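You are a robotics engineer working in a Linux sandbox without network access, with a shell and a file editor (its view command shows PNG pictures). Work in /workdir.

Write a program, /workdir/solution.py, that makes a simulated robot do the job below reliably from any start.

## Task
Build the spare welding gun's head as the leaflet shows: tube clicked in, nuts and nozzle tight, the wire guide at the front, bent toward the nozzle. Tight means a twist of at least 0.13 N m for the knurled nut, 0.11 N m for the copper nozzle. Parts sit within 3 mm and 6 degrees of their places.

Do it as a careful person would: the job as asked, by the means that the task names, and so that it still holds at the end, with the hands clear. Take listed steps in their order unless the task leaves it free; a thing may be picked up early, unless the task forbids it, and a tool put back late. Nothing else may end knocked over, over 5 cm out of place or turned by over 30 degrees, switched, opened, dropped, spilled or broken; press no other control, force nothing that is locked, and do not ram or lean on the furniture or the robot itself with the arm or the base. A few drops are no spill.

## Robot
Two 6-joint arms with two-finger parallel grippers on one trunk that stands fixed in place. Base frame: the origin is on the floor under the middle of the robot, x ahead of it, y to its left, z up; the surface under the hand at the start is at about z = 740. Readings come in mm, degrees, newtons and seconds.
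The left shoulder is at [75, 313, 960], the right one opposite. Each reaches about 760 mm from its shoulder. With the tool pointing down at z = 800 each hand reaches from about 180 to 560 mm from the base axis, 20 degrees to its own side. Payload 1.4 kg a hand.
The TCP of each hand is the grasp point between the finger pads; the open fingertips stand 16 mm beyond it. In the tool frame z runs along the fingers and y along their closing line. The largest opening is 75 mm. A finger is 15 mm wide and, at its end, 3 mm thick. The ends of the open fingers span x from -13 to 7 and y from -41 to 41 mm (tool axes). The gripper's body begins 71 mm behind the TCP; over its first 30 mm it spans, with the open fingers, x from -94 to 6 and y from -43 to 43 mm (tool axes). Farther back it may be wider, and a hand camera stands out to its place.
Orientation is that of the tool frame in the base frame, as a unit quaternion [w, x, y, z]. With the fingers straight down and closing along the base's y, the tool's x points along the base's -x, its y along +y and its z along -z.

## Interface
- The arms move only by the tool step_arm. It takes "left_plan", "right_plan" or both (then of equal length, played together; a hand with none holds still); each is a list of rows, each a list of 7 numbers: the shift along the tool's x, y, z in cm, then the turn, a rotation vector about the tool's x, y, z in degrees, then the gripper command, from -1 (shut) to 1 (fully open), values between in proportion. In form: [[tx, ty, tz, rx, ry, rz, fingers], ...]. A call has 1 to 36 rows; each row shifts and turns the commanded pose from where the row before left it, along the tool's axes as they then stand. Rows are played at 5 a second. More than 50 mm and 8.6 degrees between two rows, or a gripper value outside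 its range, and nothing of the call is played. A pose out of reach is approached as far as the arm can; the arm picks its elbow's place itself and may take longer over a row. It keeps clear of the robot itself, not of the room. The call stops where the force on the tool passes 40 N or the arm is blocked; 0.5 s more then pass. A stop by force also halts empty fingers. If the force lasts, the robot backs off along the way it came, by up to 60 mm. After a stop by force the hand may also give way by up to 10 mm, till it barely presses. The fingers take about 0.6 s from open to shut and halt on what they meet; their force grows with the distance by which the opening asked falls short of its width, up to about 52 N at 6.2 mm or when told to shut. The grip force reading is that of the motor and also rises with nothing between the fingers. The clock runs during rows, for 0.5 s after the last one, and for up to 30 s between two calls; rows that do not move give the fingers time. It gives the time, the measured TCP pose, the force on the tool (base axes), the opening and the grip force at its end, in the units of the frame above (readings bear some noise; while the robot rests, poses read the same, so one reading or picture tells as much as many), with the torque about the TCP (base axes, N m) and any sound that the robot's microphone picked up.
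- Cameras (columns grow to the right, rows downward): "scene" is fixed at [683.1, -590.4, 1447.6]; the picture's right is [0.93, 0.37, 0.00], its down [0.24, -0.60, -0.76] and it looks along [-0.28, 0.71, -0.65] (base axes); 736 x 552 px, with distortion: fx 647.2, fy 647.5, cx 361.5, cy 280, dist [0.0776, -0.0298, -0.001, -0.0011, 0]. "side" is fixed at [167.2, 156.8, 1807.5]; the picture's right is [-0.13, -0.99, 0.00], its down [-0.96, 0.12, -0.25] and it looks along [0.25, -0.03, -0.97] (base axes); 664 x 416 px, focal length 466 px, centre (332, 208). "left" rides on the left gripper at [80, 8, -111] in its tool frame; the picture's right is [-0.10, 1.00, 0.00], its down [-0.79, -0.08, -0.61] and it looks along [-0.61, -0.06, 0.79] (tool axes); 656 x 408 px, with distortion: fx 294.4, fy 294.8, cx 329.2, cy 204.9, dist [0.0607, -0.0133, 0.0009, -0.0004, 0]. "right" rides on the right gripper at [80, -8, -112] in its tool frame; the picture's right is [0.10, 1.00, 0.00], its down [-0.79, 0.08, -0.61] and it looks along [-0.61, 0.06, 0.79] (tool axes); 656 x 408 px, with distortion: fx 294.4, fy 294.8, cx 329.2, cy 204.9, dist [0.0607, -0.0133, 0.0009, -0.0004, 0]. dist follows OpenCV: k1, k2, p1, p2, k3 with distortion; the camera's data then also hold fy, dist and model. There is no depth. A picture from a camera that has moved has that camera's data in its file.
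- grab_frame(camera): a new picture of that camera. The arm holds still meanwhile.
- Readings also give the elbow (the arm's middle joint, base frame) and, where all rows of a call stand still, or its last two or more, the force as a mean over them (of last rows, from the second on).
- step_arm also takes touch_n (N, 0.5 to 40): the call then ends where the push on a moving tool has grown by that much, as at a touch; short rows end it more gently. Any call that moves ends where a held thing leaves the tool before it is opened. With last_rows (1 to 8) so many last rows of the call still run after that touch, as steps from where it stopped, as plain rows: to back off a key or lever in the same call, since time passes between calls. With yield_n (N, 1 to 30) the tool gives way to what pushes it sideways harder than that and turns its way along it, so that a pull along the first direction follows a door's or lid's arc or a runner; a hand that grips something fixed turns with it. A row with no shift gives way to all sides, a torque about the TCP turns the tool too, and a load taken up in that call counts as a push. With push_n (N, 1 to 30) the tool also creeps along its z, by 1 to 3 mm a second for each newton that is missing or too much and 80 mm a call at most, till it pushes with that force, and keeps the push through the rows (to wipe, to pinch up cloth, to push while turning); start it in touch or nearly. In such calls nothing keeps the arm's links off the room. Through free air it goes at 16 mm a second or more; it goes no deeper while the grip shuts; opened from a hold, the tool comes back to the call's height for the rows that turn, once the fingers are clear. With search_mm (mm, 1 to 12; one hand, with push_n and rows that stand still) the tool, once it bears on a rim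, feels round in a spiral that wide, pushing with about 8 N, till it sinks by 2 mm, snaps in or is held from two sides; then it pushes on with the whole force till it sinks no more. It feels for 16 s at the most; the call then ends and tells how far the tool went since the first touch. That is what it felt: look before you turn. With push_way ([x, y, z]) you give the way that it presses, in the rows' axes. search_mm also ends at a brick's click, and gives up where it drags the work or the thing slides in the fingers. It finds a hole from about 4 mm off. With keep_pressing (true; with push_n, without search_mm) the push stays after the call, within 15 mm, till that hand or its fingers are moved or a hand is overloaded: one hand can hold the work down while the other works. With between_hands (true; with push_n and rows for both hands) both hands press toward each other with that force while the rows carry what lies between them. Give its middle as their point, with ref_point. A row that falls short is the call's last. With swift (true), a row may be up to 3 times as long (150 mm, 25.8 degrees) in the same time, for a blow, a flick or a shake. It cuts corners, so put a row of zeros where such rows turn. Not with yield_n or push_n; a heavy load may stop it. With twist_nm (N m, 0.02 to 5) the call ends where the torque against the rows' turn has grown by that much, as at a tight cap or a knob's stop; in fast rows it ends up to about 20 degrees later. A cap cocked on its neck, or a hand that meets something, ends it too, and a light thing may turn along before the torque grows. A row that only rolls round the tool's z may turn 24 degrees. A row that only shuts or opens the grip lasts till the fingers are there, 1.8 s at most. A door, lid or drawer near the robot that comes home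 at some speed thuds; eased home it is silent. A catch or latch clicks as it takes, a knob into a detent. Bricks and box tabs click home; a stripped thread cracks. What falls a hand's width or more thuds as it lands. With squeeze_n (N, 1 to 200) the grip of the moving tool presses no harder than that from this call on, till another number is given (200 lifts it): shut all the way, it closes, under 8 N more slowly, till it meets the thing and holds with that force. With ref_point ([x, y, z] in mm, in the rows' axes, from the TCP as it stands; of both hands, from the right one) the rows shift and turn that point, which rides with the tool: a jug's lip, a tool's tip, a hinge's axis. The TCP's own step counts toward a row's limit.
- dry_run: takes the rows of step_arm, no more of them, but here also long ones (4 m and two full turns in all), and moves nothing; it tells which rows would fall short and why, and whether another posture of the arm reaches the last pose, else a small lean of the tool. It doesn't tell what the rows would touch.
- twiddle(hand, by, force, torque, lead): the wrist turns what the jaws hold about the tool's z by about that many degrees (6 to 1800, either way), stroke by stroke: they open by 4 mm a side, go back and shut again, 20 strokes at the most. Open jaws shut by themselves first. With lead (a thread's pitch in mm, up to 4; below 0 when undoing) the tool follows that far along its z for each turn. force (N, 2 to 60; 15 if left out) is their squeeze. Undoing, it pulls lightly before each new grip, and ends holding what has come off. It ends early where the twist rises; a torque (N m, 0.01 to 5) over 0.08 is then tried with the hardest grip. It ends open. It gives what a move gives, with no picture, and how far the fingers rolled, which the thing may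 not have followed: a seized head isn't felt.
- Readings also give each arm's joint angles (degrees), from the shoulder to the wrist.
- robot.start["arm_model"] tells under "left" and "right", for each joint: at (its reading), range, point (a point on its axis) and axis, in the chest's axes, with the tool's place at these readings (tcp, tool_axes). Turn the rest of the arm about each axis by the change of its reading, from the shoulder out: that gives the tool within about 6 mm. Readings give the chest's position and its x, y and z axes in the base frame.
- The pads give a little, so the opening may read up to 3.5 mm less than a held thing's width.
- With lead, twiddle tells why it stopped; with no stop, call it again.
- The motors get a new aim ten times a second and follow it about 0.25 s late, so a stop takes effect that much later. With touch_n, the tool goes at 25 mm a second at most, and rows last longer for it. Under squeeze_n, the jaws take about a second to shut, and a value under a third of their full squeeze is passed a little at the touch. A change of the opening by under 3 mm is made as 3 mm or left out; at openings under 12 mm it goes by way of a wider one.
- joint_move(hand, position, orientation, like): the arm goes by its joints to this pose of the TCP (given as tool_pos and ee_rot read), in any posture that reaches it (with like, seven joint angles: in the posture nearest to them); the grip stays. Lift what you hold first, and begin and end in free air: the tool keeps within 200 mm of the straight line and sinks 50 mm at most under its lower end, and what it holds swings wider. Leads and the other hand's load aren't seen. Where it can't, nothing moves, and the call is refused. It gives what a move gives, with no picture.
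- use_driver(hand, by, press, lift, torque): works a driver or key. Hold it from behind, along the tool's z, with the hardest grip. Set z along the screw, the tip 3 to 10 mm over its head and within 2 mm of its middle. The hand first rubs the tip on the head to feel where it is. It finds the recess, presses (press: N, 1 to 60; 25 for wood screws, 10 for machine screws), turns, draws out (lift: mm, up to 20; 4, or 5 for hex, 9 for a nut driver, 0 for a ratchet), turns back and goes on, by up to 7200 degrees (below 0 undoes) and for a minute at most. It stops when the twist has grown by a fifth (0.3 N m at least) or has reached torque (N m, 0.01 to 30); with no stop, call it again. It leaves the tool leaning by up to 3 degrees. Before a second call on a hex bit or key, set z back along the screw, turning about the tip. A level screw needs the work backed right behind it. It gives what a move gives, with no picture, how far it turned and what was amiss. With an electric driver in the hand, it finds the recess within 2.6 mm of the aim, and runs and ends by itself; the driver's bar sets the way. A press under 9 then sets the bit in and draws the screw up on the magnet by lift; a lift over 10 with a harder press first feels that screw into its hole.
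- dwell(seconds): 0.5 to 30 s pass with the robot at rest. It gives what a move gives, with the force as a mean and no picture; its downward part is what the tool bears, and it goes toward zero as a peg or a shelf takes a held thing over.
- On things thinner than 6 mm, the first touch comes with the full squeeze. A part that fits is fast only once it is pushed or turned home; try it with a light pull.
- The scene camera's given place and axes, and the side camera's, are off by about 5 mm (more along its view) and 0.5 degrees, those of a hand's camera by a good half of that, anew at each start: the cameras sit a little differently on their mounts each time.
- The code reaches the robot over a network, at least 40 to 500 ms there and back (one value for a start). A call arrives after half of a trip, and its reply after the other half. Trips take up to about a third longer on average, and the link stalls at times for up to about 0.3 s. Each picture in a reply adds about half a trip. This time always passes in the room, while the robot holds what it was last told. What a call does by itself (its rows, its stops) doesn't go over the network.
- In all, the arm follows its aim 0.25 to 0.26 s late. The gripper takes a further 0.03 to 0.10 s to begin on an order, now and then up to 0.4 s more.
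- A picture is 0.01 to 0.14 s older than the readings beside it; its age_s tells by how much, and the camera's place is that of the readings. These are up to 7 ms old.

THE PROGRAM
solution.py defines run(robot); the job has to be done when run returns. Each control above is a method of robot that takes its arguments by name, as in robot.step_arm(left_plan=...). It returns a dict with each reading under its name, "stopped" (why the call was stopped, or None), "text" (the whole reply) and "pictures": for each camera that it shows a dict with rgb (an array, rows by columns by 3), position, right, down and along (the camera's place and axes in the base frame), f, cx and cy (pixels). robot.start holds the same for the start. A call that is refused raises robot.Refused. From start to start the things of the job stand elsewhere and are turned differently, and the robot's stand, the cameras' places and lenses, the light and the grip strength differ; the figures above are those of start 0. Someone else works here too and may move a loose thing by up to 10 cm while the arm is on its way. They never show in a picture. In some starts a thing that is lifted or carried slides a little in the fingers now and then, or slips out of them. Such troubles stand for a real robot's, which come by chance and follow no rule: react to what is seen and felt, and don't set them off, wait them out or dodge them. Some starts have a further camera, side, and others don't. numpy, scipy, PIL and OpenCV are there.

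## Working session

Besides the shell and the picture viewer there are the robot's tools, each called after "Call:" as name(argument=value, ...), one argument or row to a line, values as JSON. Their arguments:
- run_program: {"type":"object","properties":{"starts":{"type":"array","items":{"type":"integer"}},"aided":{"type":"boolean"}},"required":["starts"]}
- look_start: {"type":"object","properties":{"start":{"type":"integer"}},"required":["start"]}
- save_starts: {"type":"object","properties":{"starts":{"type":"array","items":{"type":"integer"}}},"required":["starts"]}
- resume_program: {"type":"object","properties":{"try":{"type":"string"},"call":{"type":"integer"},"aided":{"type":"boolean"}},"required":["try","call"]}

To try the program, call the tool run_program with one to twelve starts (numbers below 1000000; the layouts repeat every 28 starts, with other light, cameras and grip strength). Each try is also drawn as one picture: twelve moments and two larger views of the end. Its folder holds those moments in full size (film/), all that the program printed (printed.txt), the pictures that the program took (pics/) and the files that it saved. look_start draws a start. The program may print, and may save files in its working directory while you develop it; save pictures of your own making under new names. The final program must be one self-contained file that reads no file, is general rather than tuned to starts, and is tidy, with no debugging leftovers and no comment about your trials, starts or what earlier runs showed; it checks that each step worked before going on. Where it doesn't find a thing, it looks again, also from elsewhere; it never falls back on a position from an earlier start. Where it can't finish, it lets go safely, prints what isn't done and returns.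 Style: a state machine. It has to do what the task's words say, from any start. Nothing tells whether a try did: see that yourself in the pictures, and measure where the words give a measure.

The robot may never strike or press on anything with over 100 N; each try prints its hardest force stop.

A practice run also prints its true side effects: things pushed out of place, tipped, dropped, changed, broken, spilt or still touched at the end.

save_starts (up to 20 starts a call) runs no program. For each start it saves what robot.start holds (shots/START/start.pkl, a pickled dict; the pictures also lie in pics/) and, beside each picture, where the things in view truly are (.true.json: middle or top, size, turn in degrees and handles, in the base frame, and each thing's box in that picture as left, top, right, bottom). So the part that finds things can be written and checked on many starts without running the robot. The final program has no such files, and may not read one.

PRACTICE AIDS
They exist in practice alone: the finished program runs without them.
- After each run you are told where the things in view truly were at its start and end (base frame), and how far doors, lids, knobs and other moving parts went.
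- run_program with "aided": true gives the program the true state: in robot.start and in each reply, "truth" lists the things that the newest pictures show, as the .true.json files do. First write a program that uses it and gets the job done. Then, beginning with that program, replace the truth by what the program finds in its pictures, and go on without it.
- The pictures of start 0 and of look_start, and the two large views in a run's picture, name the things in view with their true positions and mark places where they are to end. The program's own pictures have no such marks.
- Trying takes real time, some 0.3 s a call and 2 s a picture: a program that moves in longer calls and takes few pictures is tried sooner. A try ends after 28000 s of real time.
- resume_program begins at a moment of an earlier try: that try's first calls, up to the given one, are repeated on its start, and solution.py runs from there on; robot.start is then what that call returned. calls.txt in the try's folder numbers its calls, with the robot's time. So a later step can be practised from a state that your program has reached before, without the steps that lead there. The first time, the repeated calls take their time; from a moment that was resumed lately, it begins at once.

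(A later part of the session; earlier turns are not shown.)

```bash
cd /workdir; cat src/e_motion.py src/h_hands.py
```

```text
# ---------------------------------------------------------------------------------------------
# Moving the arms
# ---------------------------------------------------------------------------------------------

CAMERA_BODY, WRIST_BODY, FOREARM_BODY, PLATFORM = camera_shape(), wrist_shape(), forearm_shape(), platform_shape()
PARKED = np.array([-20.0, -12.0, 100.0, 65.0, 90.0, 0.0])
STANDOFF = 40.0
STIFFNESS = np.array([80, 80, 80, 10, 10, 10]) * 1000 * RAD ** 2
TRUNK = np.array([(x, y, z) for x, z in ((170, 830), (170, 873), (110, 873)) for y in range(-430, 431, 20)]
                 + [(*apply(arm_foot(hand) @ turn(2, a), 70 * EX)[:2], z)
                    for hand in HANDS for a in range(-90, 91, 18) for z in range(890, 1000, 25)])


class Trouble(Exception):
    """A step did not work."""


def backed_off(tool, upward, distance=STANDOFF):
    """The open hand comes and goes along its fingers or, where that is blocked, from above."""
    return shift(z=distance) @ tool if upward else tool @ shift(z=-distance)


class Arm(ArmModel):
    """The motors lag behind their command, so both the command and the readings are kept."""

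    def __init__(self, hand, room):
        super().__init__(hand, room.belief, room.base)
        self.room, self.load, self.grip = room, None, None
        self.opening = self.told_opening = self.hold_gap = FULL_GAP
        self.read()
        self.command = self.aim = self.q

    def reading(self, name):
        return np.array(self.room.readings[f"{self.hand}_{name}"])

    def read(self):
        T = shift(*self.reading("tool_pos"))
        T[:3, :3] = Rotation.from_quat(np.roll(self.reading("ee_rot"), -1)).as_matrix()
        self.follow(joints_for(self.hand, inverse(arm_foot(self.hand)) @ T), float(self.reading("finger_gap")))

    def bodies(self, q, gap):
        poses = self.poses(q)
        bodies = self.gripper(poses[-1], gap) + [(CAMERA_BODY, poses[-1]), (WRIST_BODY, poses[3]), (FOREARM_BODY, poses[2])]
        return bodies + ([(self.load.shape, poses[-1] @ self.load.node.pose)] if self.load else [])

    def height(self, q, gap):
        return np.min([shape.height(poses) for shape, poses in self.bodies(q, gap)], 0)

    def clearance(self, q, gap, points, most):
        """For each row of joint angles, how far the arm and its load stay from the points."""
        return np.min([shape.clearance(poses, points, most) for shape, poses in self.bodies(q, gap)], 0)

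    def step(self, rows, command=None, **options):
        """Plays rows of shifts (mm) and turns, which end at command; gives the reason of a stop, if any."""
        grip, self.told_opening = 2 * self.opening / FULL_GAP - 1, self.opening
        plan = [[*map(float, np.array(row) * [0.1, 0.1, 0.1, 1, 1, 1]), float(grip)] for row in rows]
        reply = self.room.call("step_arm", **{f"{self.hand}_plan": plan}, **options)
        stopped = reply["stopped"] or ("out of reach" if "out of reach" in reply["text"] else None)
        if stopped or command is not None:
            self.command = self.aim = self.q if stopped else command
        if self.load and self.gap < self.hold_gap - min(5, self.hold_gap / 2):
            part = self.load
            self.unload()
            part.known = False
            raise Trouble(f"the {part.name} slipped out of the fingers")
        return stopped

    def take_on(self, part, grasp):
        """From now on the part rides with the tool, whose pose in the part's frame is grasp."""
        part.holder, self.load, self.hold_gap = self, part, self.gap
        part.node.pose = self.grip = inverse(grasp)

    def unload(self):
        part = self.load
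        self.belief.reset(part.node, part.pose, variances(2, 2, 2, 2, 2, 2))
        part.holder = self.load = None

    def still(self, rows=1, **options):
        return self.step(np.zeros((rows, 6)), **options)

    def shut(self, squeeze):
        self.opening = 0.0
        self.still(2, squeeze_n=squeeze)

    def play(self, path, pace=44.0, spin=7.8, **options):
        """Takes the command through these joint angles, by at most pace (mm) and spin (degrees) a row.
        A new opening of the jaws is made first."""
        knots = np.vstack([self.command, np.clip(path, *JOINT_RANGE.T)])
        dense = np.vstack([np.linspace(a, b, 12, endpoint=False) for a, b in zip(knots, knots[1:])] + [knots[-1:]])
        poses = links(self.hand, dense)[-1]
        moves = inverse(poses[:-1]) @ poses[1:]
        effort = np.maximum(norm(moves[:, :3, 3]) / pace, Rotation.from_matrix(moves[:, :3, :3]).magnitude() / RAD / spin)
        done = np.r_[0, np.cumsum(effort + 1e-9)]
        rates = np.ones(math.ceil(done[-1]))
        if len(rates) > 2:
            rates = np.r_[0.5, rates[1:], 0.7, 0.3]
        if self.opening != self.told_opening:
            rates = np.r_[0, rates]
        marks = np.r_[0, np.cumsum(rates)] / rates.sum() * done[-1]
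        stations = np.stack([np.interp(marks, done, column) for column in dense.T], 1)
        poses = links(self.hand, stations)[-1]
        rows = [untwist(move).round(6) for move in inverse(poses[:-1]) @ poses[1:]]
        for first in range(0, len(rows), 36):
            stopped = self.step(rows[first:first + 36], stations[min(first + 36, len(rows))], **options)
            if stopped:
                return stopped
        return None

    def line(self, start, goal):
        count = 2 + int(norm(goal[:3, 3] - start[:3, 3]) / 12)
        return self.joints(np.array([blend(start, goal, s) for s in np.linspace(0, 1, count)]))

    def glide(self, *goals, pace=15.0, gain=1.0, **options):
        """Moves straight through poses. The command keeps its lead over the last aim, and makes up for
        a share (gain) of what the tool has fallen short of that aim."""
        start = self.aim + gain * (self.q - self.aim)
        stations = (self.poses(start)[-1],) + goals
        path = np.vstack([self.line(a, b)[1:] for a, b in zip(stations, goals)])
        stopped = self.play(path + self.command - start, pace, **options)
        if not stopped:
            self.aim = path[-1]
        return stopped

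    def settle(self, goal, across, along, tries=5):
        """Corrects the command until the tool is within across (level) and along (upright) mm of a pose."""
        for attempt in range(tries + 1):
            miss = self.tool[:3, 3] - goal[:3, 3]
            tilt = norm(untwist(inverse(goal) @ self.tool)[3:])
            if norm(miss[:2]) < across and abs(miss[2]) < along and tilt < 1.0:
                return True
            if attempt < tries and self.glide(goal, gain=0.8):
                break
        return False

    def advance(self, goal, upward, slack, look):
        """Closes in on a pose in steps, since the joints lag evenly as long as they keep their way. Before the fingers
        pass the part, look() gives the pose anew, and the sideways error is brought under slack (mm)."""
        def station(distance):
            return backed_off(goal, upward, distance) @ shift(y=aside)

        def step_to(distance, gain=0.8):
            if self.glide(station(distance), pace=8, gain=gain):
                raise Trouble(f"the {self.hand} hand was stopped")
            return norm((self.tool - station(distance))[:3, 3]) < 6.5

        for aside in (0, 1.2, -1.2):
            step_to(30, 0 if aside else 0.8)
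            step_to(19)
            for _ in range(4):
                goal = look()
                if abs(untwist(inverse(station(19)) @ self.tool)[1]) < slack:
                    break
                step_to(19, 0.7)
            step_to(9)
            if step_to(4) and step_to(0):
                self.settle(goal, 2.5, 1.5, 2)
                return
        raise Trouble(f"something is in the way of the {self.hand} hand")

    def bear(self, point, force):
        """Adds to the force (N) with which a point of the load bears on something. The command leads
        by as much as the soft joints yield, so the hand keeps its place and its lean."""
        spots, aim = apply(self.poses(self.q + 0.01 * np.eye(7, 6))[-1], apply(inverse(self.tool), point)), self.aim
        lead = (spots[:6] - spots[6]) @ force / 0.01 / STIFFNESS
        stopped = self.play([self.command + lead], 14, 3)
        if not stopped:
            self.aim = aim
        return stopped

    def press(self, point, forces):
        """Bears down with each force in turn, until the load clicks, and eases off again."""
        rest, aim, clicks = self.command, self.aim, self.room.clicks
        for more in np.diff(forces, prepend=0):
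            if self.bear(point, -more * EZ) or self.room.clicks > clicks:
                break
        self.play([rest], 25, 5)
        self.aim = aim
        return self.room.clicks > clicks

    def resync(self):
        """Sets the command to where the tool is, if the robot lets it."""
        T = arm_foot(self.hand) @ links(self.hand, self.q)[-1]
        with contextlib.suppress(Trouble):
            self.room.call("joint_move", hand=self.hand, position=T[:3, 3].tolist(),
                           orientation=np.roll(Rotation.from_matrix(T[:3, :3]).as_quat(), 1).tolist(),
                           like=np.insert(self.q, 2, 0).tolist())
            self.command = self.aim = self.q

    def ways_up(self, q):
        """Ways to gain height, each with a cost: at the shoulder, perhaps after rising straight."""
        risen = self.joints(shift(z=45) @ self.poses(q)[-1])
        return [(lift + cost, [*knots, np.clip(knots[-1] + np.array([0, -1, 0, 0.8, 0, 0]) * lift, *JOINT_RANGE.T)])
                for cost, knots in [(0, [q])] + [(20, [q, risen])] * int(joint_room(risen) > 1) for lift in (0, 6, 13, 22, 33)]

    def route(self, goal):
        """The lowest way to these joint angles that stays clear of everything."""
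        points = self.room.obstacles()
        gap = self.gap if self.load else max(self.gap, self.opening)
        ways = [(a + b, up + down[::-1]) for a, up in self.ways_up(self.q) for b, down in self.ways_up(goal)]
        best = (-np.inf, None)
        for _, knots in sorted(ways, key=lambda way: way[0]):
            path = np.vstack([np.linspace(a, b, 2 + int(np.abs(b - a).max() / 2)) for a, b in zip(knots, knots[1:])])
            tips = self.poses(path)[-1][:, :3, 3]
            gaps = np.minimum(self.clearance(path, gap, points, 30), self.height(path, gap))
            wanted = np.minimum(gaps[0] + 0.2 * norm(tips - tips[0]), gaps[-1] + 0.2 * norm(tips - tips[-1])) - 2
            spare = np.mean([(gaps - np.minimum(wanted, enough)).min() for enough in (8, 25)])
            best = max(best, (spare, knots[1:]), key=lambda b: b[0])
            if (gaps >= np.minimum(wanted, 25)).all():
                return knots[1:]
        if best[0] < -9:
            raise Trouble(f"no clear way for the {self.hand} arm")
        return best[1]

    def travel(self, goal):
        """Only one arm is over the table at a time."""
        if goal is not PARKED:
            self.room.arms[1 - HANDS.index(self.hand)].park()
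        self.play(self.route(goal))
        if norm((self.tool - self.poses(goal)[-1])[:3, 3]) > 30:
            self.resync()
            raise Trouble(f"the {self.hand} arm did not get to its goal")

    def park(self):
        if np.abs(self.q - PARKED).max() > 5:
            self.travel(PARKED)


class Room:
    """The robot, its latest readings, and everything that is known about the things."""

    def __init__(self, robot):
        self.robot, self.readings = robot, dict(robot.start)
        self.belief = Belief()
        self.base = self.belief.add(shift(z=-TABLE_HEIGHT), variances(0.1, 0.1, 3, 0.1, 0.1, 0.1))
        self.arms = [Arm(hand, self) for hand in HANDS]
        self.things, self.clicks = [], 0

    def add(self, thing):
        thing.node = self.belief.add(np.eye(4), np.zeros((6, 6)))
        self.things.append(thing)
        return thing

    def call(self, name, **arguments):
        try:
            reply = getattr(self.robot, name)(**arguments)
        except self.robot.Refused as refusal:
            raise Trouble(f"{name} was refused: {refusal}") from refusal
        self.readings.update(reply)
        heard = reply["text"].partition("heard:")[2]
        self.clicks += "snap" in heard or "click" in heard
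        for arm in self.arms:
            arm.read()
        return reply

    def obstacles(self, without=None):
        bodies = [t for t in self.things if t.known and t.holder is None and t is not without]
        points = [apply(t.pose, np.vstack([t.shape.skin[0], t.shape.corners])) for t in bodies]
        return np.vstack([apply(self.base.pose, TRUNK)] + points)

    def screens(self, without):
        return [(t.shape, t.pose) for t in self.things if t.known and t is not without] + [(PLATFORM, self.base.pose)]

    def hidden(self, point, eyes, without=None):
        """From which eyes a point is hidden by something that isn't close to it."""
        ends = [(shape, apply(inverse(pose), eyes), apply(inverse(pose), point)) for shape, pose in self.screens(without)]
        return np.any([shape.hides(eyes, point, 8, 0) for shape, eyes, point in ends if shape.distance(point[None]) > 30], 0)

    def view(self, arm):
        reply = self.call("grab_frame", camera=arm.hand)
        return View(reply["pictures"][arm.hand], arm, self)


# ---------------------------------------------------------------------------------------------
# Fitting a held part, and turning a threaded one
# ---------------------------------------------------------------------------------------------

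SPOTS = np.mgrid[-6:6.1:0.3, -6:6.1:0.3].reshape(2, -1).T
DIAGONALS = [np.array([x, y]) / math.sqrt(2) for y in (-1, 1) for x in (-1, 1)]
ROCKING = ((1.5, 0), (2.2, 1.5), (3, -1.5), (3.8, 1.5), (4.6, -1.5), (5.4, 1.5))
HOOKING = ((8, 10, 3), (5, 10, 9), (-7, 10, 9), (-8, 10, -12), (-12, 3, -4))
LEDGE, BOSS_HEIGHT, TUBE_SPIGOT = 139.0, 12.0, 8.0
INSIDE, ASTRAY = 3.4, 9.0
ON_THREAD, TIGHT = {"nut": 3.1, "nozzle": 2.0}, {"nut": 0.13, "nozzle": 0.11}
PUSHES, DRAW = (10, 16, 22, 28), 3.0
KNURLS = {"nut": (15.5, 20), "nozzle": (2, 22)}


def leaning(height, corner, tilt, yaw=0.0, push=8.0):
    """A station in which the part leans, and is pushed, toward one of its corners."""
    return height, push * corner, (-tilt * corner[1], tilt * corner[0], yaw)


class Fitting:
    """Brings a held part into its place. Heights are counted from there."""

    def __init__(self, lookout, move):
        self.lookout, self.move, self.arm, self.part = lookout, move, move.arm, move.part

    def at(self, height, spot=(0, 0), tilt=(0, 0, 0)):
        """The tool's pose that puts the part there."""
        goal = self.move.goal
        middle = goal[:3, 3]
        return twist([*middle + (*spot, height), *tilt]) @ shift(*-middle) @ goal @ inverse(self.part.node.pose)

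    @property
    def offset(self):
        return self.part.pose[:3, 3] - self.move.goal[:3, 3]

    def feasible(self):
        """Whether the hand, as the part now lies in it, can go all the way."""
        q = self.arm.joints(np.array([self.at(height) for height in (0, self.part.rise + 10)]))
        points = self.lookout.room.obstacles()
        gaps = [shape.clearance(poses, points, 5) for shape, poses in self.arm.bodies(q, self.arm.gap)[:-1]]
        return joint_room(q).min() > 1 and np.min(gaps) > -3

    def hover(self, mouth, spot, sweep, gain):
        """Brings the part just above a mouth, by sight. It comes from the same side each time, which
        takes up the play of the joints. What it still misses by is kept as the trim of the next moves."""
        away = self.move.goal[:2, 3] - self.arm.home[:2]
        side = spot + sweep * np.array([-away[1], away[0]]) / norm(away)
        for _ in range(4):
            self.arm.glide(*(self.at(mouth + z, s) for z, s in ((10, spot), (10, side), (8, spot), (4, spot))), pace=6, gain=gain)
            self.lookout.sight(self.arm)
            off, gain = self.offset - (*spot, mouth + 4), 0.7
            self.trim = off * [0.4, 0.4, 1]
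            if norm(off[:2]) < 0.9 and abs(off[2]) < 3:
                return
        if norm(off) > ASTRAY or off[2] < -5:
            raise Trouble(f"the {self.part.name} cannot be brought over its place")

    def slide(self, *stations, **options):
        """Moves through (height, spot, tilt) with no correction, so the part presses on what is in its way."""
        self.arm.glide(*(shift(*-self.trim) @ self.at(*station) for station in stations), gain=0, **options)

    def land(self, mouth, spot, depth):
        """Sets the part down on a mouth; true if it goes in by depth."""
        self.slide((mouth - depth - 2.2, spot), pace=2)
        if -2 < mouth - depth - self.offset[2] < 0.2:
            self.slide((mouth - depth - 5.2, spot), pace=2)
        return mouth - self.offset[2] > depth

    def enter(self, mouth, depth=INSIDE, play=1.0):
        """Tries the likeliest spot that is left, allowing for the way in which the part drifts as it comes down.
        The camera errs most along its line of sight."""
        sight = SPOTS @ turn(2, azimuth_of((self.part.pose - self.arm.camera)[:2, 3]))[:2, :2]
        odds, drift = (1 + norm(sight / (1.6, 0.9)) ** 2) ** -2, np.zeros(2)
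        for k in range(20):
            spot = SPOTS[odds.argmax()]
            self.hover(mouth, spot - drift, 7, 0.0 if k else 0.8)
            if self.land(mouth, spot - drift, depth):
                return
            drift += (self.offset[:2] - spot) / (k + 2)
            odds *= 1 - 0.9 * np.exp(-(norm(SPOTS - self.offset[:2]) / play) ** 2)
        raise Trouble(f"the {self.part.name} does not go on")

    def joint_rooms(self, stations):
        return joint_room(self.arm.joints(np.array([self.at(*station) for station in stations])))

    def corners(self, height, tilt):
        """The corners toward which the part can lean, those that leave the joints most room first."""
        room = self.joint_rooms(leaning(height, corner, tilt) for corner in DIAGONALS)
        return [DIAGONALS[k] for k in np.argsort(-room) if room[k] >= min(2, room.max())]

    def hook_on(self, mouth):
        """The ring fits the boss too closely to be aimed at it. So it is set down askew, with one corner
        hanging beside the boss, and drawn back until that corner catches and the ring drops."""
        corners = self.corners(mouth, 10)
        for k, yaw in enumerate((0, 2, -2, 0, 4, -4, 6, -6)):
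            self.slide(*(leaning(mouth + z, corners[k % len(corners)], tilt, yaw, push)
                         for z, tilt, push in HOOKING), pace=3, spin=2)
            if mouth - self.offset[2] > INSIDE:
                return
            self.hover(mouth + 6, np.zeros(2), 2, 0.0)
        raise Trouble(f"the {self.part.name} does not go onto the boss")

    def lower(self, floor, ledge=None):
        """Slides the part down to a height. It leans to pass the ledge where the studs get thicker;
        where it sticks it is rocked, toward each corner in turn."""
        aim, straight, corners = self.offset[2], True, self.corners(self.offset[2], 5)
        if ledge is not None:
            aim = ledge - 8
            self.slide(*(leaning(height, corners[0], 3.5) for height in (self.offset[2], aim)), pace=3, spin=2)
        for k in range(18):
            height = self.offset[2]
            if norm(self.offset[:2]) > ASTRAY:
                raise Trouble(f"the {self.part.name} has gone beside its place")
            if height > max(aim + 6, floor + 8):
                self.slide(*(leaning(aim, corners[k % len(corners)], *way) for way in ROCKING), pace=5, spin=1.2)
                straight = False
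            elif aim > floor - 7 or not straight:
                aim, straight = max(min(height, aim) - 12, floor - 7), True
                self.slide((aim,), pace=4)
            else:
                self.slide((floor - 1,), pace=4)
                return
        raise Trouble(f"the {self.part.name} sticks on its way down")

    def holds_fast(self):
        """A light pull, which lifts a loose part out."""
        self.slide((22,), pace=4)
        if self.offset[2] > 8:
            return False
        self.slide((0,), pace=4)
        return True

    def click_in(self):
        for _ in range(3):
            self.enter(self.part.rise)
            self.lower(0)
            if self.arm.press(self.part.pose[:3, 3], PUSHES) or self.holds_fast():
                return
        raise Trouble(f"the {self.part.name} does not click in")

    def creep(self, start, stop, height, spot):
        """Takes the aim from one height toward another in small steps, until the part has passed a height."""
        way = np.sign(stop - start)
        for aim in np.arange(start, stop, 2.5 * way):
            self.slide((aim, spot), pace=3)
            if way * (self.offset[2] - height) > 0:
                return True
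        return False

    def hang_in(self):
        """The wire guide tips the guide arm as far as the play of its ring allows. So it is lifted again, which
        lets the arm lie flat, and draws the arm forward until the ring bears on the boss, before it is let down."""
        self.enter(self.part.rise, depth=5.5)
        middle = ((self.part.place - self.move.goal)[0, 3], 0)
        self.slide((9, middle, (3, 0, 0)), (-2, middle, (3, 0, 0)), pace=3, spin=2)
        for _ in range(3):
            self.creep(2, 20, self.offset[2] + 3.5, middle)
            socket, lifted = apply(self.part.pose, 10 * EZ), self.offset[2]
            self.arm.bear(socket, -DRAW * EY)
            seated = self.creep(lifted - 2, -12, 1.0, middle)
            self.arm.bear(socket, (0.7 if seated else 1) * DRAW * EY)
            if seated:
                return
        raise Trouble(f"the {self.part.name} sticks in its socket")

    def start_thread(self):
        """Presses a threaded part on and gives it as much of a first turn as the joints allow."""
        mouth, turns = self.part.rise, [((0, 0), (0, 0, yaw)) for yaw in range(-12, 1, 3)]
        depth = ON_THREAD[self.part.kind]
        self.enter(mouth, depth)
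        turned = turns[np.minimum(self.joint_rooms((mouth, *turned) for turned in turns), 2).argmax()]
        self.slide((mouth - 24,), (mouth - 24, *turned), pace=4, spin=2)
        if norm(self.offset[:2]) > 3.5 or mouth - self.offset[2] < depth:
            raise Trouble(f"the {self.part.name} has missed its thread")
        self.slide((mouth, *turned), pace=4)

    def run(self):
        part = self.part
        if part.kind == "plate":
            self.enter(part.rise)
            self.lower(0, LEDGE - part.place[2, 3])
        elif part.kind == "arm":
            self.enter(part.rise, TUBE_SPIGOT + INSIDE, 2.5)
            self.lower(BOSS_HEIGHT + 14)
            self.hook_on(BOSS_HEIGHT)
            self.lower(0)
        elif part.kind == "tube":
            self.click_in()
        elif part.kind == "wire":
            self.hang_in()
        else:
            self.start_thread()


class Screwing:
    """Turns a threaded part clockwise, in the longest strokes that one of the hands can make.
    The open hand swings back at a height that is clear, and dips to grip."""

    DIP = 3.5

    def __init__(self, room, part):
        self.part, grasps, choices = part, turning_grasps(*KNURLS[part.kind]), []
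        for arm in room.arms:
            reach = Reach(arm, part, grasps, part.goal, 0, SWINGING)
            reach.test()
            worst = reach.costs
            for steps in range(1, 10):
                worst = np.maximum(worst, np.roll(reach.costs, -steps, 0))
                choices.append((worst.min() + 40 / steps, arm, reach, steps, *np.unravel_index(worst.argmin(), worst.shape)))
        cost, self.arm, reach, steps, last, k = min(choices, key=lambda choice: choice[0])
        if not np.isfinite(cost):
            raise Trouble(f"neither hand can turn the {part.name}")
        self.grasp = shift(z=-self.DIP) @ part.turns[last] @ grasps.holds[k] @ grasps.hands[k]
        self.arc, self.width, self.opening = 15.0 * steps, grasps.widths[k], reach.openings[last, k]
        self.upward = reach.upward[(last + steps) % len(part.turns), k]
        self.angle = self.arc

    def at(self, angle, lift=0.0):
        return self.part.goal @ shift(z=lift) @ turn(2, angle) @ self.grasp

    def swing(self, angle, hop=0.0, **options):
        """Moves round the part's axis, higher by hop on the way."""
        angles = np.linspace(self.angle, angle, 2 + int(abs(angle - self.angle) / 10))[1:]
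        stopped = self.arm.glide(*(self.at(a, hop * (a != angle)) for a in angles), gain=0, **options)
        self.angle = angle + heading(inverse(self.at(angle) @ inverse(self.grasp)) @ self.arm.tool @ inverse(self.grasp)) * bool(stopped)
        return stopped or ""

    def stroke(self, torque):
        """Takes a new grip and turns; gives the angle turned and whether the torque ended it."""
        arm = self.arm
        arm.opening = self.opening
        if self.angle < self.arc:
            self.swing(self.arc, self.DIP)
        arm.settle(self.at(self.arc), 2.0, 1.5, 2)
        arm.shut(200)
        if abs(arm.gap - self.width + 1.5) > 3.5:
            raise Trouble(f"the {self.part.name} is not between the fingers")
        stopped = self.swing(0.0, -6.0, twist_nm=torque)
        if stopped and "torque" not in stopped:
            raise Trouble(f"the hand lost the {self.part.name} or was stopped while turning it")
        return self.arc - self.angle, bool(stopped)

    def run(self):
        """Spins the part down, tightens it, and proves that it then bears more than the twist asked."""
        for _ in range(int(4500 / self.arc)):
            if self.stroke(0.1)[1]:
                self.stroke(0.2)
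                angle, stopped = self.stroke(TIGHT[self.part.kind] + 0.02)
                if stopped and angle < 30:
                    return
        raise Trouble(f"the {self.part.name} does not get tight")
```

```bash
cd /workdir; cat src/f_parts.py src/g_looking.py
```

```text
# ---------------------------------------------------------------------------------------------
# The parts, the ways to hold them, and the choice of hand and grasp
# ---------------------------------------------------------------------------------------------

UPRIGHT, ON_SIDE, UPSIDE_DOWN = np.eye(4), turn(0, 90), turn(0, 180)
MOVE_COST, SPARE = 9.0, 20.0
TILTS, DEPTHS = [*range(-170, 30, 10), *range(24, 60, 4), *range(60, 181, 10)], (0, 4, 7, 10, 12, 14, 16)
SQUARE, SWINGING = [(0, 18), (0, 9)], [(0, 11)]
SKEWED = SQUARE + [(skew, 14 + 0.6 * abs(skew)) for skew in (-60, -48, -36, -24, -12, 12, 24, 36, 48, 60)]


class Grasps:
    """Ways to hold a part. Each has a frame on the part, the tool's pose in that frame, a width and a cost.
    The spare ones are good for carrying, but not for fitting."""

    def __init__(self, ways):
        self.holds, self.hands, self.widths, self.costs = (np.array(column) for column in zip(*ways))
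        self.spare = self.costs >= SPARE

    def avoid(self, k):
        """Makes a grasp that has failed dearer, and those like it."""
        alike = self.hands[:, :3, 2] @ self.hands[k, :3, 2] > math.cos(13 * RAD)
        self.costs += (self.widths == self.widths[k]) * (3 + 3 * alike)


def carrying_grasps(holds, rests):
    """A hold is a point of the part, the azimuths to come from, the width there and a cost.
    Shallow grasps are raised so far that the fingers clear the table on which the part rests."""
    grasps = Grasps([(shift(*point), tool_axes(azimuth, tilt) @ shift(x=2, z=-depth), width, cost + 0.25 * depth)
                     for point, azimuths, width, cost in holds for azimuth in azimuths for tilt in TILTS for depth in DEPTHS])
    shallow = norm(grasps.hands[:, :3, 3]) > 13
    for rest in rests:
        tools = rest @ grasps.holds @ grasps.hands
        lifts = 2.2 - FINGERS[1].height(tools)
        lifts *= (lifts > 0) & (lifts < 5) & shallow & (np.abs(tools[:, 2, 1]) < 0.01)
        grasps.hands, grasps.costs = shift(*np.outer(rest[2, :3], lifts)) @ grasps.hands, grasps.costs + 0.25 * lifts
    return grasps


def turning_grasps(height, width):
    """The fingers reach down to a height on a round part, with their lowest edge across its axis."""
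    tilts = np.arange(-20, 91, 5)
    hands = tool_axes(0, tilts) @ shift(-FINGER_FRONT * np.minimum(tilts / 45, 1), 0, np.maximum(tilts - 45, 0) / 6 - FINGER_TIP)
    return Grasps([(shift(z=height), shift(z=-FINGERS[1].height(hand)) @ hand, width, 0) for hand in hands])


class Part(Thing):
    """The part goes to place, on its host, by sinking from rise mm above it; it looks the same when
    turned by period. Its first three rests are steady enough to plan with."""

    def __init__(self, name, kind, shape, rests, period, holds, host, place, rise):
        super().__init__(name, shape, [(shift(z=-shape.height(pose)) @ pose, p) for pose, p in rests])
        self.kind, self.host, self.place, self.rise = kind, host, place, rise
        self.turns = turn(2, np.arange(0, 360, period))
        self.grasps = carrying_grasps(holds, [rest @ spin for rest, _ in self.rests[:4] for spin in self.turns])
        self.fast = self.loose_fit = kind in ("plate", "arm", "wire")

    @property
    def goal(self):
        """Its place, given where its host truly sits."""
        return self.place if self.host is None else self.host.pose @ inverse(self.host.place) @ self.place

    @property
    def likely_rests(self):
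        """Its first rest and the one it was last seen in; the nozzle is as likely to lie as to stand."""
        return [rest for k, rest in enumerate(self.rests)
                if k == 0 or self.kind == "nozzle" or rest[0][2, :3] @ self.pose[2, :3] > 0.9]

    @property
    def middle(self):
        return apply(self.pose, self.shape.skin[0].mean(0))

    @property
    def over_head(self):
        return norm((self.pose - self.goal)[:2, 3]) < 40 and self.pose[2, 3] > SEAT - 10

    def raised(self, pose):
        """Whether the part, at a pose, is borne by something else than the table."""
        return self.shape.height(pose) > 4


def parts_in_order():
    """The leaflet's steps."""
    parts, level = [], SEAT
    for name, colour, height in (("collimator lens", "green", 12), ("focus lens", "blue", 12), ("seal frame", "dark", 9),
                                 ("cover glass", "red", 12), ("front plate", "grey", 12)):
        boss = name == "front plate"
        parts.append(Part(name, "plate", plate_shape(colour, height, boss),
                          [(UPRIGHT, 180), (ON_SIDE, 360 if boss else 180)] + [(UPSIDE_DOWN, 180)] * boss, 180,
                          [((x, y, height / 2), (azimuth,), width, cost) for x, y, azimuth, width, cost in
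                           ((0, 0, 0, 40, 0), (-22, 0, 0, 40, 6), (0, 0, 90, 72, 9), (0, -11, 90, 72, 12))],
                          None, shift(z=level), STUD_TOP - level))
        level += height
    front, socket = parts[-1], level - 6
    nuts = [Part("knurled nut", "nut", nut_shape(), [(UPRIGHT, 1), (ON_SIDE, 360), (UPSIDE_DOWN, 1)], 15,
                 [((0, 0, 15), (0,), 20, 0), ((0, 0, 19), (0,), 20, 1), ((0, 0, 4), (0,), 12, 8)],
                 None, shift(x=x, z=level), STUD_TOP - level)
            for x in (-STUD_X, STUD_X)]
    tube = Part("scale tube", "tube", tube_shape(), [(ON_SIDE, 360), (UPRIGHT, 1)], 15,
                [((0, 0, 50), (0,), 15, 0), ((0, 0, 28), (0,), 15, SPARE)], front, shift(z=socket), 18)
    walls = [(apply(turn(2, side), (12, -2 * way, 9)), (side + 90 * way,), 3.5, 8) for side in (0, 90, 180) for way in (-1, 1)]
    guide = Part("guide arm", "arm", guide_arm_shape(),
                 [(UPRIGHT, 360)] + [(turn(1, 90 * side) @ turn(2, 8.9 * side), 360) for side in (-1, 1)], 360,
                 [((0, -30, 6), (90, 270), 17.7, 0), ((0, 0, 6), (90, 270), 27.5, 1), ((0, -15.7, 6), (0, 180), 58.9, 2)] + walls,
                 front, shift(z=level), 65)
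    nozzle = Part("copper nozzle", "nozzle", nozzle_shape(), [(UPRIGHT, 1), (turn(0, 108), 360)], 15,
                  [((0, 0, 7), (0,), 22, 0)], tube, shift(z=socket + 63), 8)
    wire = Part("wire guide", "wire", wire_guide_shape(),
                [(pose, 360) for pose in (turn(1, 90), turn(1, -90), ON_SIDE, turn(0, -78.7), UPRIGHT)], 360,
                [((0, 0, z), (0, 90, 180, 270), width, cost) for z, width, cost in ((32, 13, 0), (8, 8, SPARE), (58, 5.6, SPARE))],
                guide, shift(y=SOCKET_Y, z=socket), 18)
    return parts + nuts + [tube, guide, nozzle, wire]


class Reach:
    """What each grasp of a part costs one arm at one pose. There is a row for each turn of the part that looks
    the same and each style of the jaws: their skew, to which a long part turns as they shut, and their extra opening.
    The slow test for room around the hand is made on demand."""

    def __init__(self, arm, part, grasps, pose, rise, styles, fitting=False):
        self.arm, self.part, self.pose, self.rise, self.widths = arm, part, pose, rise, grasps.widths
        self.turns = np.repeat(part.turns, len(styles), 0)
        skews, extras = np.tile(styles, (len(part.turns), 1)).T[..., None]
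        holds = pose @ self.turns[:, None] @ grasps.holds
        pivots = shift(*np.moveaxis(holds[..., :3, 3], -1, 0))
        self.tools = pivots @ turn(2, skews) @ inverse(pivots) @ holds @ grasps.hands
        self.openings = np.minimum(grasps.widths + extras, FULL_GAP)
        skews = np.broadcast_to(np.abs(skews), self.openings.shape)
        tilts = 180 - lean(self.tools)
        self.own = skews / 6 + 1.5 * (extras < 10) + (tilts / 32) ** 2 + fitting * 14 * ramp(tilts, 32, 52)
        self.costs, self.upward = np.full(tilts.shape, np.inf), np.zeros(tilts.shape, bool)
        self.tested = False
        able = (FINGERS[1].height(self.tools) > 0) & (CAMERA_BODY.height(self.tools) > 0) & (tilts < 105)
        able &= ((skews == 0) | (grasps.widths < 50)) & ~(grasps.spare & fitting)
        self.costs[able] = self.own[able] + self._cost(joint_room(arm.joints(self.tools[able], 1)), 12)

    @staticmethod
    def _cost(free, clear):
        """Grazing something is a last resort."""
        cost = 6 / np.maximum(clear, 0.8) + (clear < 0.8) * (35 - 10 * clear) + 50 / np.maximum(free, 3)
        return np.where((clear > -1.5) & (free > 3), cost, np.inf)

    def test(self):
        arm, able = self.arm, np.isfinite(self.costs)
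        others = arm.room.obstacles(self.part)
        with_part = np.vstack([others, apply(self.pose, self.part.shape.skin[0])])

        def cost_at(moved, points, gaps=self.openings):
            q, gaps = arm.joints(moved(self.tools[able]), 1), np.broadcast_to(gaps, able.shape)[able]
            return self._cost(joint_room(q), np.minimum(arm.clearance(q, gaps, points, 12), 2 * arm.height(q, gaps) - 1.5))

        self.costs[able] = cost_at(lambda T: T, with_part)
        able = np.isfinite(self.costs)
        outs = np.array([np.maximum(*(cost_at(lambda T: backed_off(T, upward, d), with_part) for d in (18, STANDOFF))) + upward
                         for upward in (False, True)])
        holding = [cost_at(lambda T: shift(z=z) @ T, others, self.widths) for z in (0, self.rise + 10)]
        eyes = apply(backed_off(self.tools[able], False), arm.mount.pose[:3, 3])
        blind = arm.room.hidden(apply(self.pose, self.part.shape.corners).mean(0), eyes, self.part)
        self.costs[able] = self.own[able] + 10 * blind + np.max([self.costs[able], outs.min(0), *holding], 0)
        self.upward[able] = outs.argmin(0)
        self.tested = True


class Move:
    """One arm takes a part by one grasp, and either leaves it at a stop or, with none, fits it."""

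    def __init__(self, start, end, k, fitting):
        self.arm, self.part, grasps = start.arm, start.part, start.part.grasps
        first, second = start.costs[:, k].argmin(), end.costs[:, k].argmin()
        self.approach, self.opening = inverse(start.pose) @ start.tools[first, k], start.openings[first, k]
        self.grasp, self.width = start.turns[first] @ grasps.holds[k] @ grasps.hands[k], grasps.widths[k]
        self.index, self.lift, self.release = k, start.rise + 10, end.openings[second, k]
        self.in_upward, self.out_upward = start.upward[first, k], end.upward[second, k]
        self.spin = end.turns[second] @ inverse(start.turns[first])
        self.stop = None if fitting else end.pose
        self.to_table = not self.part.raised(end.pose)

    @property
    def goal(self):
        return (self.part.goal if self.stop is None else self.stop) @ self.spin


def cheapest_way(part, places):
    """Places hold a Reach for each arm; gives the cost and the moves from the first place to the last."""
    costs = np.array([[reach.costs.min(0) for reach in place] for place in places]).reshape(len(places), -1)
    own = np.tile(part.grasps.costs, len(HANDS)) + MOVE_COST
    togo, ways = np.r_[np.full(len(places) - 1, np.inf), 0], [[] for _ in places]
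    for _ in range(3):
        ends = (costs + togo[:, None]).argmin(0)
        totals = costs + own + (costs + togo[:, None]).min(0)
        ways = [[(i, ends[k], *divmod(k, len(part.grasps.costs)))] + ways[ends[k]] if totals[i, k] < togo[i] else ways[i]
                for i, k in enumerate(totals.argmin(1))]
        togo = np.minimum(togo, totals.min(1))
    return togo[0], [(places[i][arm], places[j][arm], grasp) for i, j, arm, grasp in ways[0]]


def next_move(room, part, stops):
    """The first move of the best way to a part's place; a way by the table is sought if the direct one is poor."""
    def place(*where):
        return [Reach(arm, part, part.grasps, *where) for arm in room.arms]

    long = part.kind in (("plate", "arm") if abs(part.pose[2, 2]) > 0.9 else ("tube", "wire"))
    places = [place(part.pose, 22 * part.raised(part.pose), SKEWED if long else SQUARE), place(part.goal, part.rise, SQUARE, True)]
    for poses in ([], stops):
        places[1:1] = [place(pose, 10 + 12 * part.raised(pose), SQUARE[:1], part.raised(pose)) for pose in poses]
        while True:
            cost, way = cheapest_way(part, places)
            untested = {reach for move in way for reach in move[:2] if not reach.tested}
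            if not untested:
                break
            for reach in untested:
                reach.test()
        if cost < 2 * MOVE_COST + 12:
            break
    if not way:
        raise Trouble(f"neither hand can take the {part.name}")
    return Move(*way[0], len(way) == 1)


def table_stops(room, part, ground, rests):
    """Poses in which a part may be set down: on free spots amid the points known to be table."""
    grid = np.mgrid[-400:400:15, -300:300:15].reshape(2, -1).T
    sides = ConvexHull(ground).equations
    grid = grid[(grid @ sides[:, :2].T + sides[:, 2]).max(1) < 0]
    gaps = cKDTree(room.obstacles(part)[:, :2]).query(grid)[0]
    spots = {tuple(grid[(norm(grid - apply(room.base.pose, (370, y, 0))[:2]) + 5 * np.maximum(75 - gaps, 0)).argmin()])
             for y in (-170, 0, 170)}
    return [shift(*spot) @ turn(2, yaw) @ rest for spot in spots for rest, period in rests
            for yaw in np.arange(0, period, 20)]


def resting_place(room, arm, ground):
    """Where a held part can best be left on the table, however it lies in the hand."""
    part = arm.load
    poses = (np.array(table_stops(room, part, ground, part.rests))[:, None] @ part.turns).reshape(-1, 4, 4)
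    sunk = np.maximum(1.5 - arm.height(arm.joints(poses @ inverse(part.node.pose), 1), arm.gap), 1.5) - 1.5
    poses = shift(z=sunk) @ poses
    q = arm.joints(poses @ inverse(part.node.pose), 1)
    free = np.minimum(joint_room(q), 2 * arm.clearance(q, arm.gap + 18, room.obstacles(), 10))
    return poses[(3 * sunk + 60 / np.maximum(free, 0.1)).argmin()]


def best_push(room, part, seed):
    """How shut fingers can push a part away from other things and toward the robot: the arm and the tool's
    first and last pose. Chance has a say, so that a push that was of no use isn't made again and again."""
    others, skin = room.obstacles(part), apply(part.pose, part.shape.skin[0])
    middle, easy, rng = part.middle * [1, 1, 0], apply(room.base.pose, (330, 0, TABLE_HEIGHT)), np.random.default_rng(seed)
    asides, tilts = (a.ravel() for a in np.meshgrid((0, -30, 30), (15, 30, 0, 45, 55)))
    lengths, top, pushes = np.arange(0, 81, 10), skin[:, 2].max(), []
    for way in turn(2, np.arange(0, 360, 20))[:, :3, 0]:
        gaps = part.shape.clearance(shift(*np.outer(way, lengths)) @ part.pose, others, 40)
        topples = np.ptp(skin @ way) < top
        costs = 0.2 * norm(middle + np.outer(lengths, way) - easy) - gaps - 0.1 * lengths - 30 * topples + rng.uniform(0, 10)
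        pushes += [(costs[k], lengths[k], way) for k in (3, 5, 8) if gaps[:k + 1].min() > min(gaps[0] - 2, 6)]
    for _, length, way in sorted(pushes, key=lambda push: push[0]):
        path = middle + np.outer(np.linspace(-20, length, 6) - ((middle - skin) @ way).max(), way)
        path = np.vstack([path[0] + STANDOFF * EZ, path])
        for arm in sorted(room.arms, key=lambda arm: norm(arm.home - middle)):
            hands = tool_axes(azimuth_of(middle - arm.home) + asides, tilts) @ shift(z=-FINGER_TIP)
            hands = shift(z=max(top - 12, 3) - FINGERS[1].height(hands)) @ hands
            for tools in shift(*path.T) @ hands[:, None]:
                q = arm.joints(tools, 1)
                if joint_room(q).min() > 4 and min(arm.clearance(q, 0, others, 5).min(), arm.clearance(q[:2], 0, skin, 5).min()) > 3:
                    return arm, tools[1], tools[-1]
    raise Trouble(f"neither hand can push the {part.name}")


# ---------------------------------------------------------------------------------------------
# Looking for things
# ---------------------------------------------------------------------------------------------

SURVEY_SPOTS = ((470, 60), (420, 350), (640, 230), (330, 80))
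SEARCH_SPOTS = [np.array([x, y, 0.0]) for x in (-400, -220, -40, 140, 320, 470) for y in (-190, -20, 150)]
SEARCH_ANGLES = ((25, 0), (60, -20), (50, 25))
WALL_SIDE = -470.0
SLOTS = {"tube": TUBE_IN_BLOCK, "wire": WIRE_IN_BLOCK}


def viewpoint(room, arm, target, distance, slant, swing=0.0):
    """Joint angles from which the camera sees a point ahead of the fingers, about as far and as slanted as asked."""
    far, tilt, aside = (a.ravel() for a in np.meshgrid(distance * np.array([0.85, 1, 1.15, 1.35, 1.6, 2]),
                                                       slant + np.arange(-20, 41, 10), swing + np.arange(-30, 31, 15)))
    axes = tool_axes(azimuth_of(target - arm.home) + aside, tilt - 19)
    tools = shift(*target) @ axes @ turn(1, -19) @ shift(z=-far) @ turn(1, 19) @ shift(*-arm.mount.pose[:3, 3])
    q = arm.joints(tools, 1)
    costs = np.abs(np.log(far / distance)) / 0.15 + np.abs(tilt - slant) / 10 + np.abs(aside - swing) / 15
    costs += 100 * (joint_room(q) < 4) + 100 * (tools[:, 2, 3] < 60) + 100 * (tools[:, 0, 3] < WALL_SIDE)
    costs += 100 * (arm.clearance(q, FULL_GAP, room.obstacles(), 40) < 30)
    costs += 10 * room.hidden(np.array(target), apply(tools, arm.mount.pose[:3, 3]))
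    if costs.min() >= 100:
        raise Trouble("no such viewpoint is in reach")
    return q[costs.argmin()]


class Lookout:
    """Finds the things and keeps their estimates fresh. Ground holds points known to be table."""

    def __init__(self, room):
        self.room = room
        self.gun = room.add(Thing("gun", gun_shape(), [(UPRIGHT, 360)]))
        self.leaflet = room.add(Thing("leaflet", leaflet_shape(), [(UPRIGHT, 360)]))
        self.block = room.add(Thing("block", block_shape(), [(UPRIGHT, 180)]))
        self.stand = room.add(Thing("stand", stand_shape(), [(UPRIGHT, 360)]))
        self.parts = [room.add(part) for part in parts_in_order()]
        self.gun.fitted = True
        self.ground = [(-60, -50), (-60, 50), (200, -50), (200, 50)]
        self.misses = 0

    def look_from(self, arm, *aim):
        """A picture from a viewpoint, or None if the arm can't get there."""
        arm.opening = FULL_GAP
        try:
            arm.travel(viewpoint(self.room, arm, *aim))
        except Trouble:
            return None
        view = self.room.view(arm)
        view.measure_jaws()
        return view

    def table_spot(self, arm, x, y):
        return apply(self.room.base.pose, (x, SIDE[arm.hand] * y, TABLE_HEIGHT))

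    def nearest_arm(self, point):
        return min(self.room.arms, key=lambda arm: norm(arm.home - point))

    def find_gun(self, arm):
        room = self.room
        for k, spot in enumerate(SURVEY_SPOTS * 2):
            target = (0, 0, 40) if self.gun.known else self.table_spot(arm, *spot)
            view = self.look_from(arm, target, 450, 40, (0, 15, -15)[k % 3])
            found = view and view.find(self.gun, self.gun.rests, 0.35)
            if not found:
                continue
            if not self.gun.known:
                base = inverse(found[0]) @ room.base.pose
                about_gun = adjoint(inverse(base))
                room.belief.reset(room.base, base, about_gun @ variances(50, 50, 3, 0.1, 0.1, 12) @ about_gun.T)
            if view.measure(self.gun, found[1]):
                self.gun.known = True
                return view
        raise Trouble("the gun was not found")

    def put(self, thing, pose, slide, spin):
        self.room.belief.reset(thing.node, pose, on_table(pose, slide, spin))
        thing.known = True

    def locate(self, view, thing, rests, radius=np.inf):
        """Searches a picture for a thing on the table, within a radius of its estimate, and moves that there."""
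        found = view.find(thing, rests)
        if not found or norm((found[0] - thing.pose)[:3, 3]) > radius:
            return False
        self.put(thing, found[0], 30, 12)
        thing.known = view.measure(thing, found[1])
        self.ground.append(thing.pose[:2, 3].copy())
        return thing.known

    def measure_head(self, view):
        """Measures the gun and the parts on it; if few of them are where they should be, the arm is doubted."""
        showing = {thing: view.showing(thing) for thing in [self.gun] + self.parts if thing.fitted and thing.known}
        head = [thing for thing in sorted(showing, key=showing.get, reverse=True) if showing[thing] >= 25]
        missed = [thing for thing in head if not view.measure(thing)]
        if sum(map(showing.get, missed)) > 40 + 0.4 * sum(map(showing.get, head)):
            view.arm.doubt()
            for thing in missed:
                view.measure(thing, least=0.68)

    def refresh(self, view):
        """Measures all that a picture should show, and finds again what has been moved; gives the parts seen."""
        self.measure_head(view)
        if self.block.known and view.showing(self.block) > 40:
            view.measure(self.block, least=0.7, jolt=on_table(self.block.pose, 2, 2))
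        seen = []
        for part in self.parts:
            showing = view.showing(part) if part.known and not part.holder and not part.fitted else 0
            if showing >= 25 and view.measure(part, jolt=on_table(part.pose, 4, 6)):
                seen.append(part)
            elif showing > 40 and not part.raised(part.pose):
                self.locate(view, part, part.likely_rests, 150)
        return seen

    def search(self, view):
        """Looks in a picture for what is not known yet, lying as it would at first."""
        if not self.leaflet.known:
            pose = view.find_sheet(self.leaflet, LEAFLET_WIDTH)
            if pose is not None:
                self.put(self.leaflet, pose, 0, 0)
        if not self.block.known and self.locate(view, self.stand, self.stand.rests) and view.showing(self.stand) > 120:
            self.put(self.block, self.stand.pose, 4, 3)
            for part in self.parts:
                if part.kind in SLOTS:
                    self.put(part, self.stand.pose @ shift(*SLOTS[part.kind]), 4, 5)
        self.stand.known = False
        for part in self.parts:
            if not part.known and part.kind not in SLOTS:
                self.locate(view, part, part.likely_rests)

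    def survey(self, arm):
        """Sees the gun from several sides, which calibrates the arm, and the table on the arm's side."""
        self.search(self.find_gun(arm))
        aims = [((0, 0, 60), *aim) for aim in ((300, 55, -35), (260, 75, 0), (300, 55, 35))]
        for aim in aims + [(self.table_spot(arm, *spot), 400, 30) for spot in SURVEY_SPOTS[1:3]]:
            view = self.look_from(arm, *aim)
            if view:
                self.refresh(view)
                self.search(view)

    def seek(self, part):
        """Looks for a part around the place where it was last, then all over the table.
        Where it is hidden from close by, two sightings that agree will do."""
        last, sightings = part.pose[:3, 3] * [1, 1, 0], []
        aims = [(self.nearest_arm(last), last, 300, 30, swing) for swing in (0, 35, -35)]
        aims += [(self.nearest_arm(spot), spot, 330, *SEARCH_ANGLES[self.misses % len(SEARCH_ANGLES)])
                 for spot in sorted(SEARCH_SPOTS, key=lambda spot: norm(spot - last))]
        rests = part.rests + [(shift(z=TUBE_IN_BLOCK[2]), part.rests[-1][1])] * (part.kind in SLOTS)
        part.known = False
        for aim in aims:
            view = self.look_from(*aim)
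            if view:
                self.refresh(view)
                self.search(view)
                if part.known or self.locate(view, part, rests):
                    pose = part.pose
                    if self.confirm(part, rests):
                        return
                    if any(norm((pose - other)[:3, 3]) < 5 for other in sightings):
                        self.put(part, pose, 3, 4)
                        return
                    sightings.append(pose)
        self.misses += 1
        raise Trouble(f"the {part.name} was not found")

    def confirm(self, part, rests):
        """Finds a part anew from close by, until a look from another side agrees; it may lie on top of something."""
        for k, swing in enumerate((-25, 25, 0, -40)):
            view = self.look_from(self.nearest_arm(part.middle), part.middle, 200, 45, swing)
            if view:
                self.measure_head(view)
                if k and part.known and view.measure(part, least=0.68, jolt=on_table(part.pose, 8, 6, 8, 6)):
                    return True
                part.known = self.locate(view, part, rests)
        part.known = False
        return False

    def glance(self, arm, part):
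        """Measures a part that lies just ahead of the open fingers; gives its pose."""
        view = self.room.view(arm)
        if arm.opening == FULL_GAP:
            view.measure_jaws()
        self.measure_head(view)
        view.measure(part, jolt=on_table(part.pose, 2, 3))
        return part.pose

    def sight(self, arm):
        """Measures the head as it is so far, and the part in the hand. All pictures of that part have the same
        errors, so each is weighed on its own against the grip, which is revised only after a slip."""
        view, part, belief = self.room.view(arm), arm.load, self.room.belief
        if part.host:
            belief.loosen(part.host.node, variances(0.2, 0.2, 0, 0, 0, 0.6))
        self.measure_head(view)
        last = part.node.pose
        belief.reset(part.node, arm.grip, in_hand(part, 1.7, 0.8, 0.6, 0.7))
        if not view.measure(part, least=0.48, jolt=in_hand(part, 5, 8)):
            part.node.pose = last
        if norm(untwist(inverse(arm.grip) @ part.node.pose).reshape(2, 3)).max() > 2:
            arm.grip = part.node.pose

    def inspect(self, arm, part):
        """Looks from several sides for a part that was let go over the head; the wire guide's lean shows in profile.
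        For each look that shows it, gives how far it is from its goal (mm, degrees)."""
        belief, doubt = self.room.belief, variances(0.8, 0.8, 1.4, 1, 1, 1)
        sideways = (90 - azimuth_of(part.goal[:3, 3] - arm.home)) % 180 - 90
        askew = (90, 180, 270) if part.kind == "wire" else ()
        for swing in np.array([0.8, 1, 0.6]) * sideways if part.kind == "wire" else (None, 0, 40, -40):
            belief.reset(part.node, part.goal, doubt)
            part.known = True
            view = self.room.view(arm) if swing is None else self.look_from(arm, part.goal[:3, 3], 200, 70, swing)
            if view:
                self.measure_head(view)
                poses = [*shift(z=np.arange(0, part.rise + 1, 4.5)) @ part.goal, *part.goal @ turn(2, askew)]
                belief.reset(part.node, view.likeliest(part, poses), doubt)
                if view.measure(part, least=0.64, jolt=variances(1.5, 1.5, 1, 4, 4, 3)):
                    yield untwist(inverse(part.goal) @ part.pose)
```

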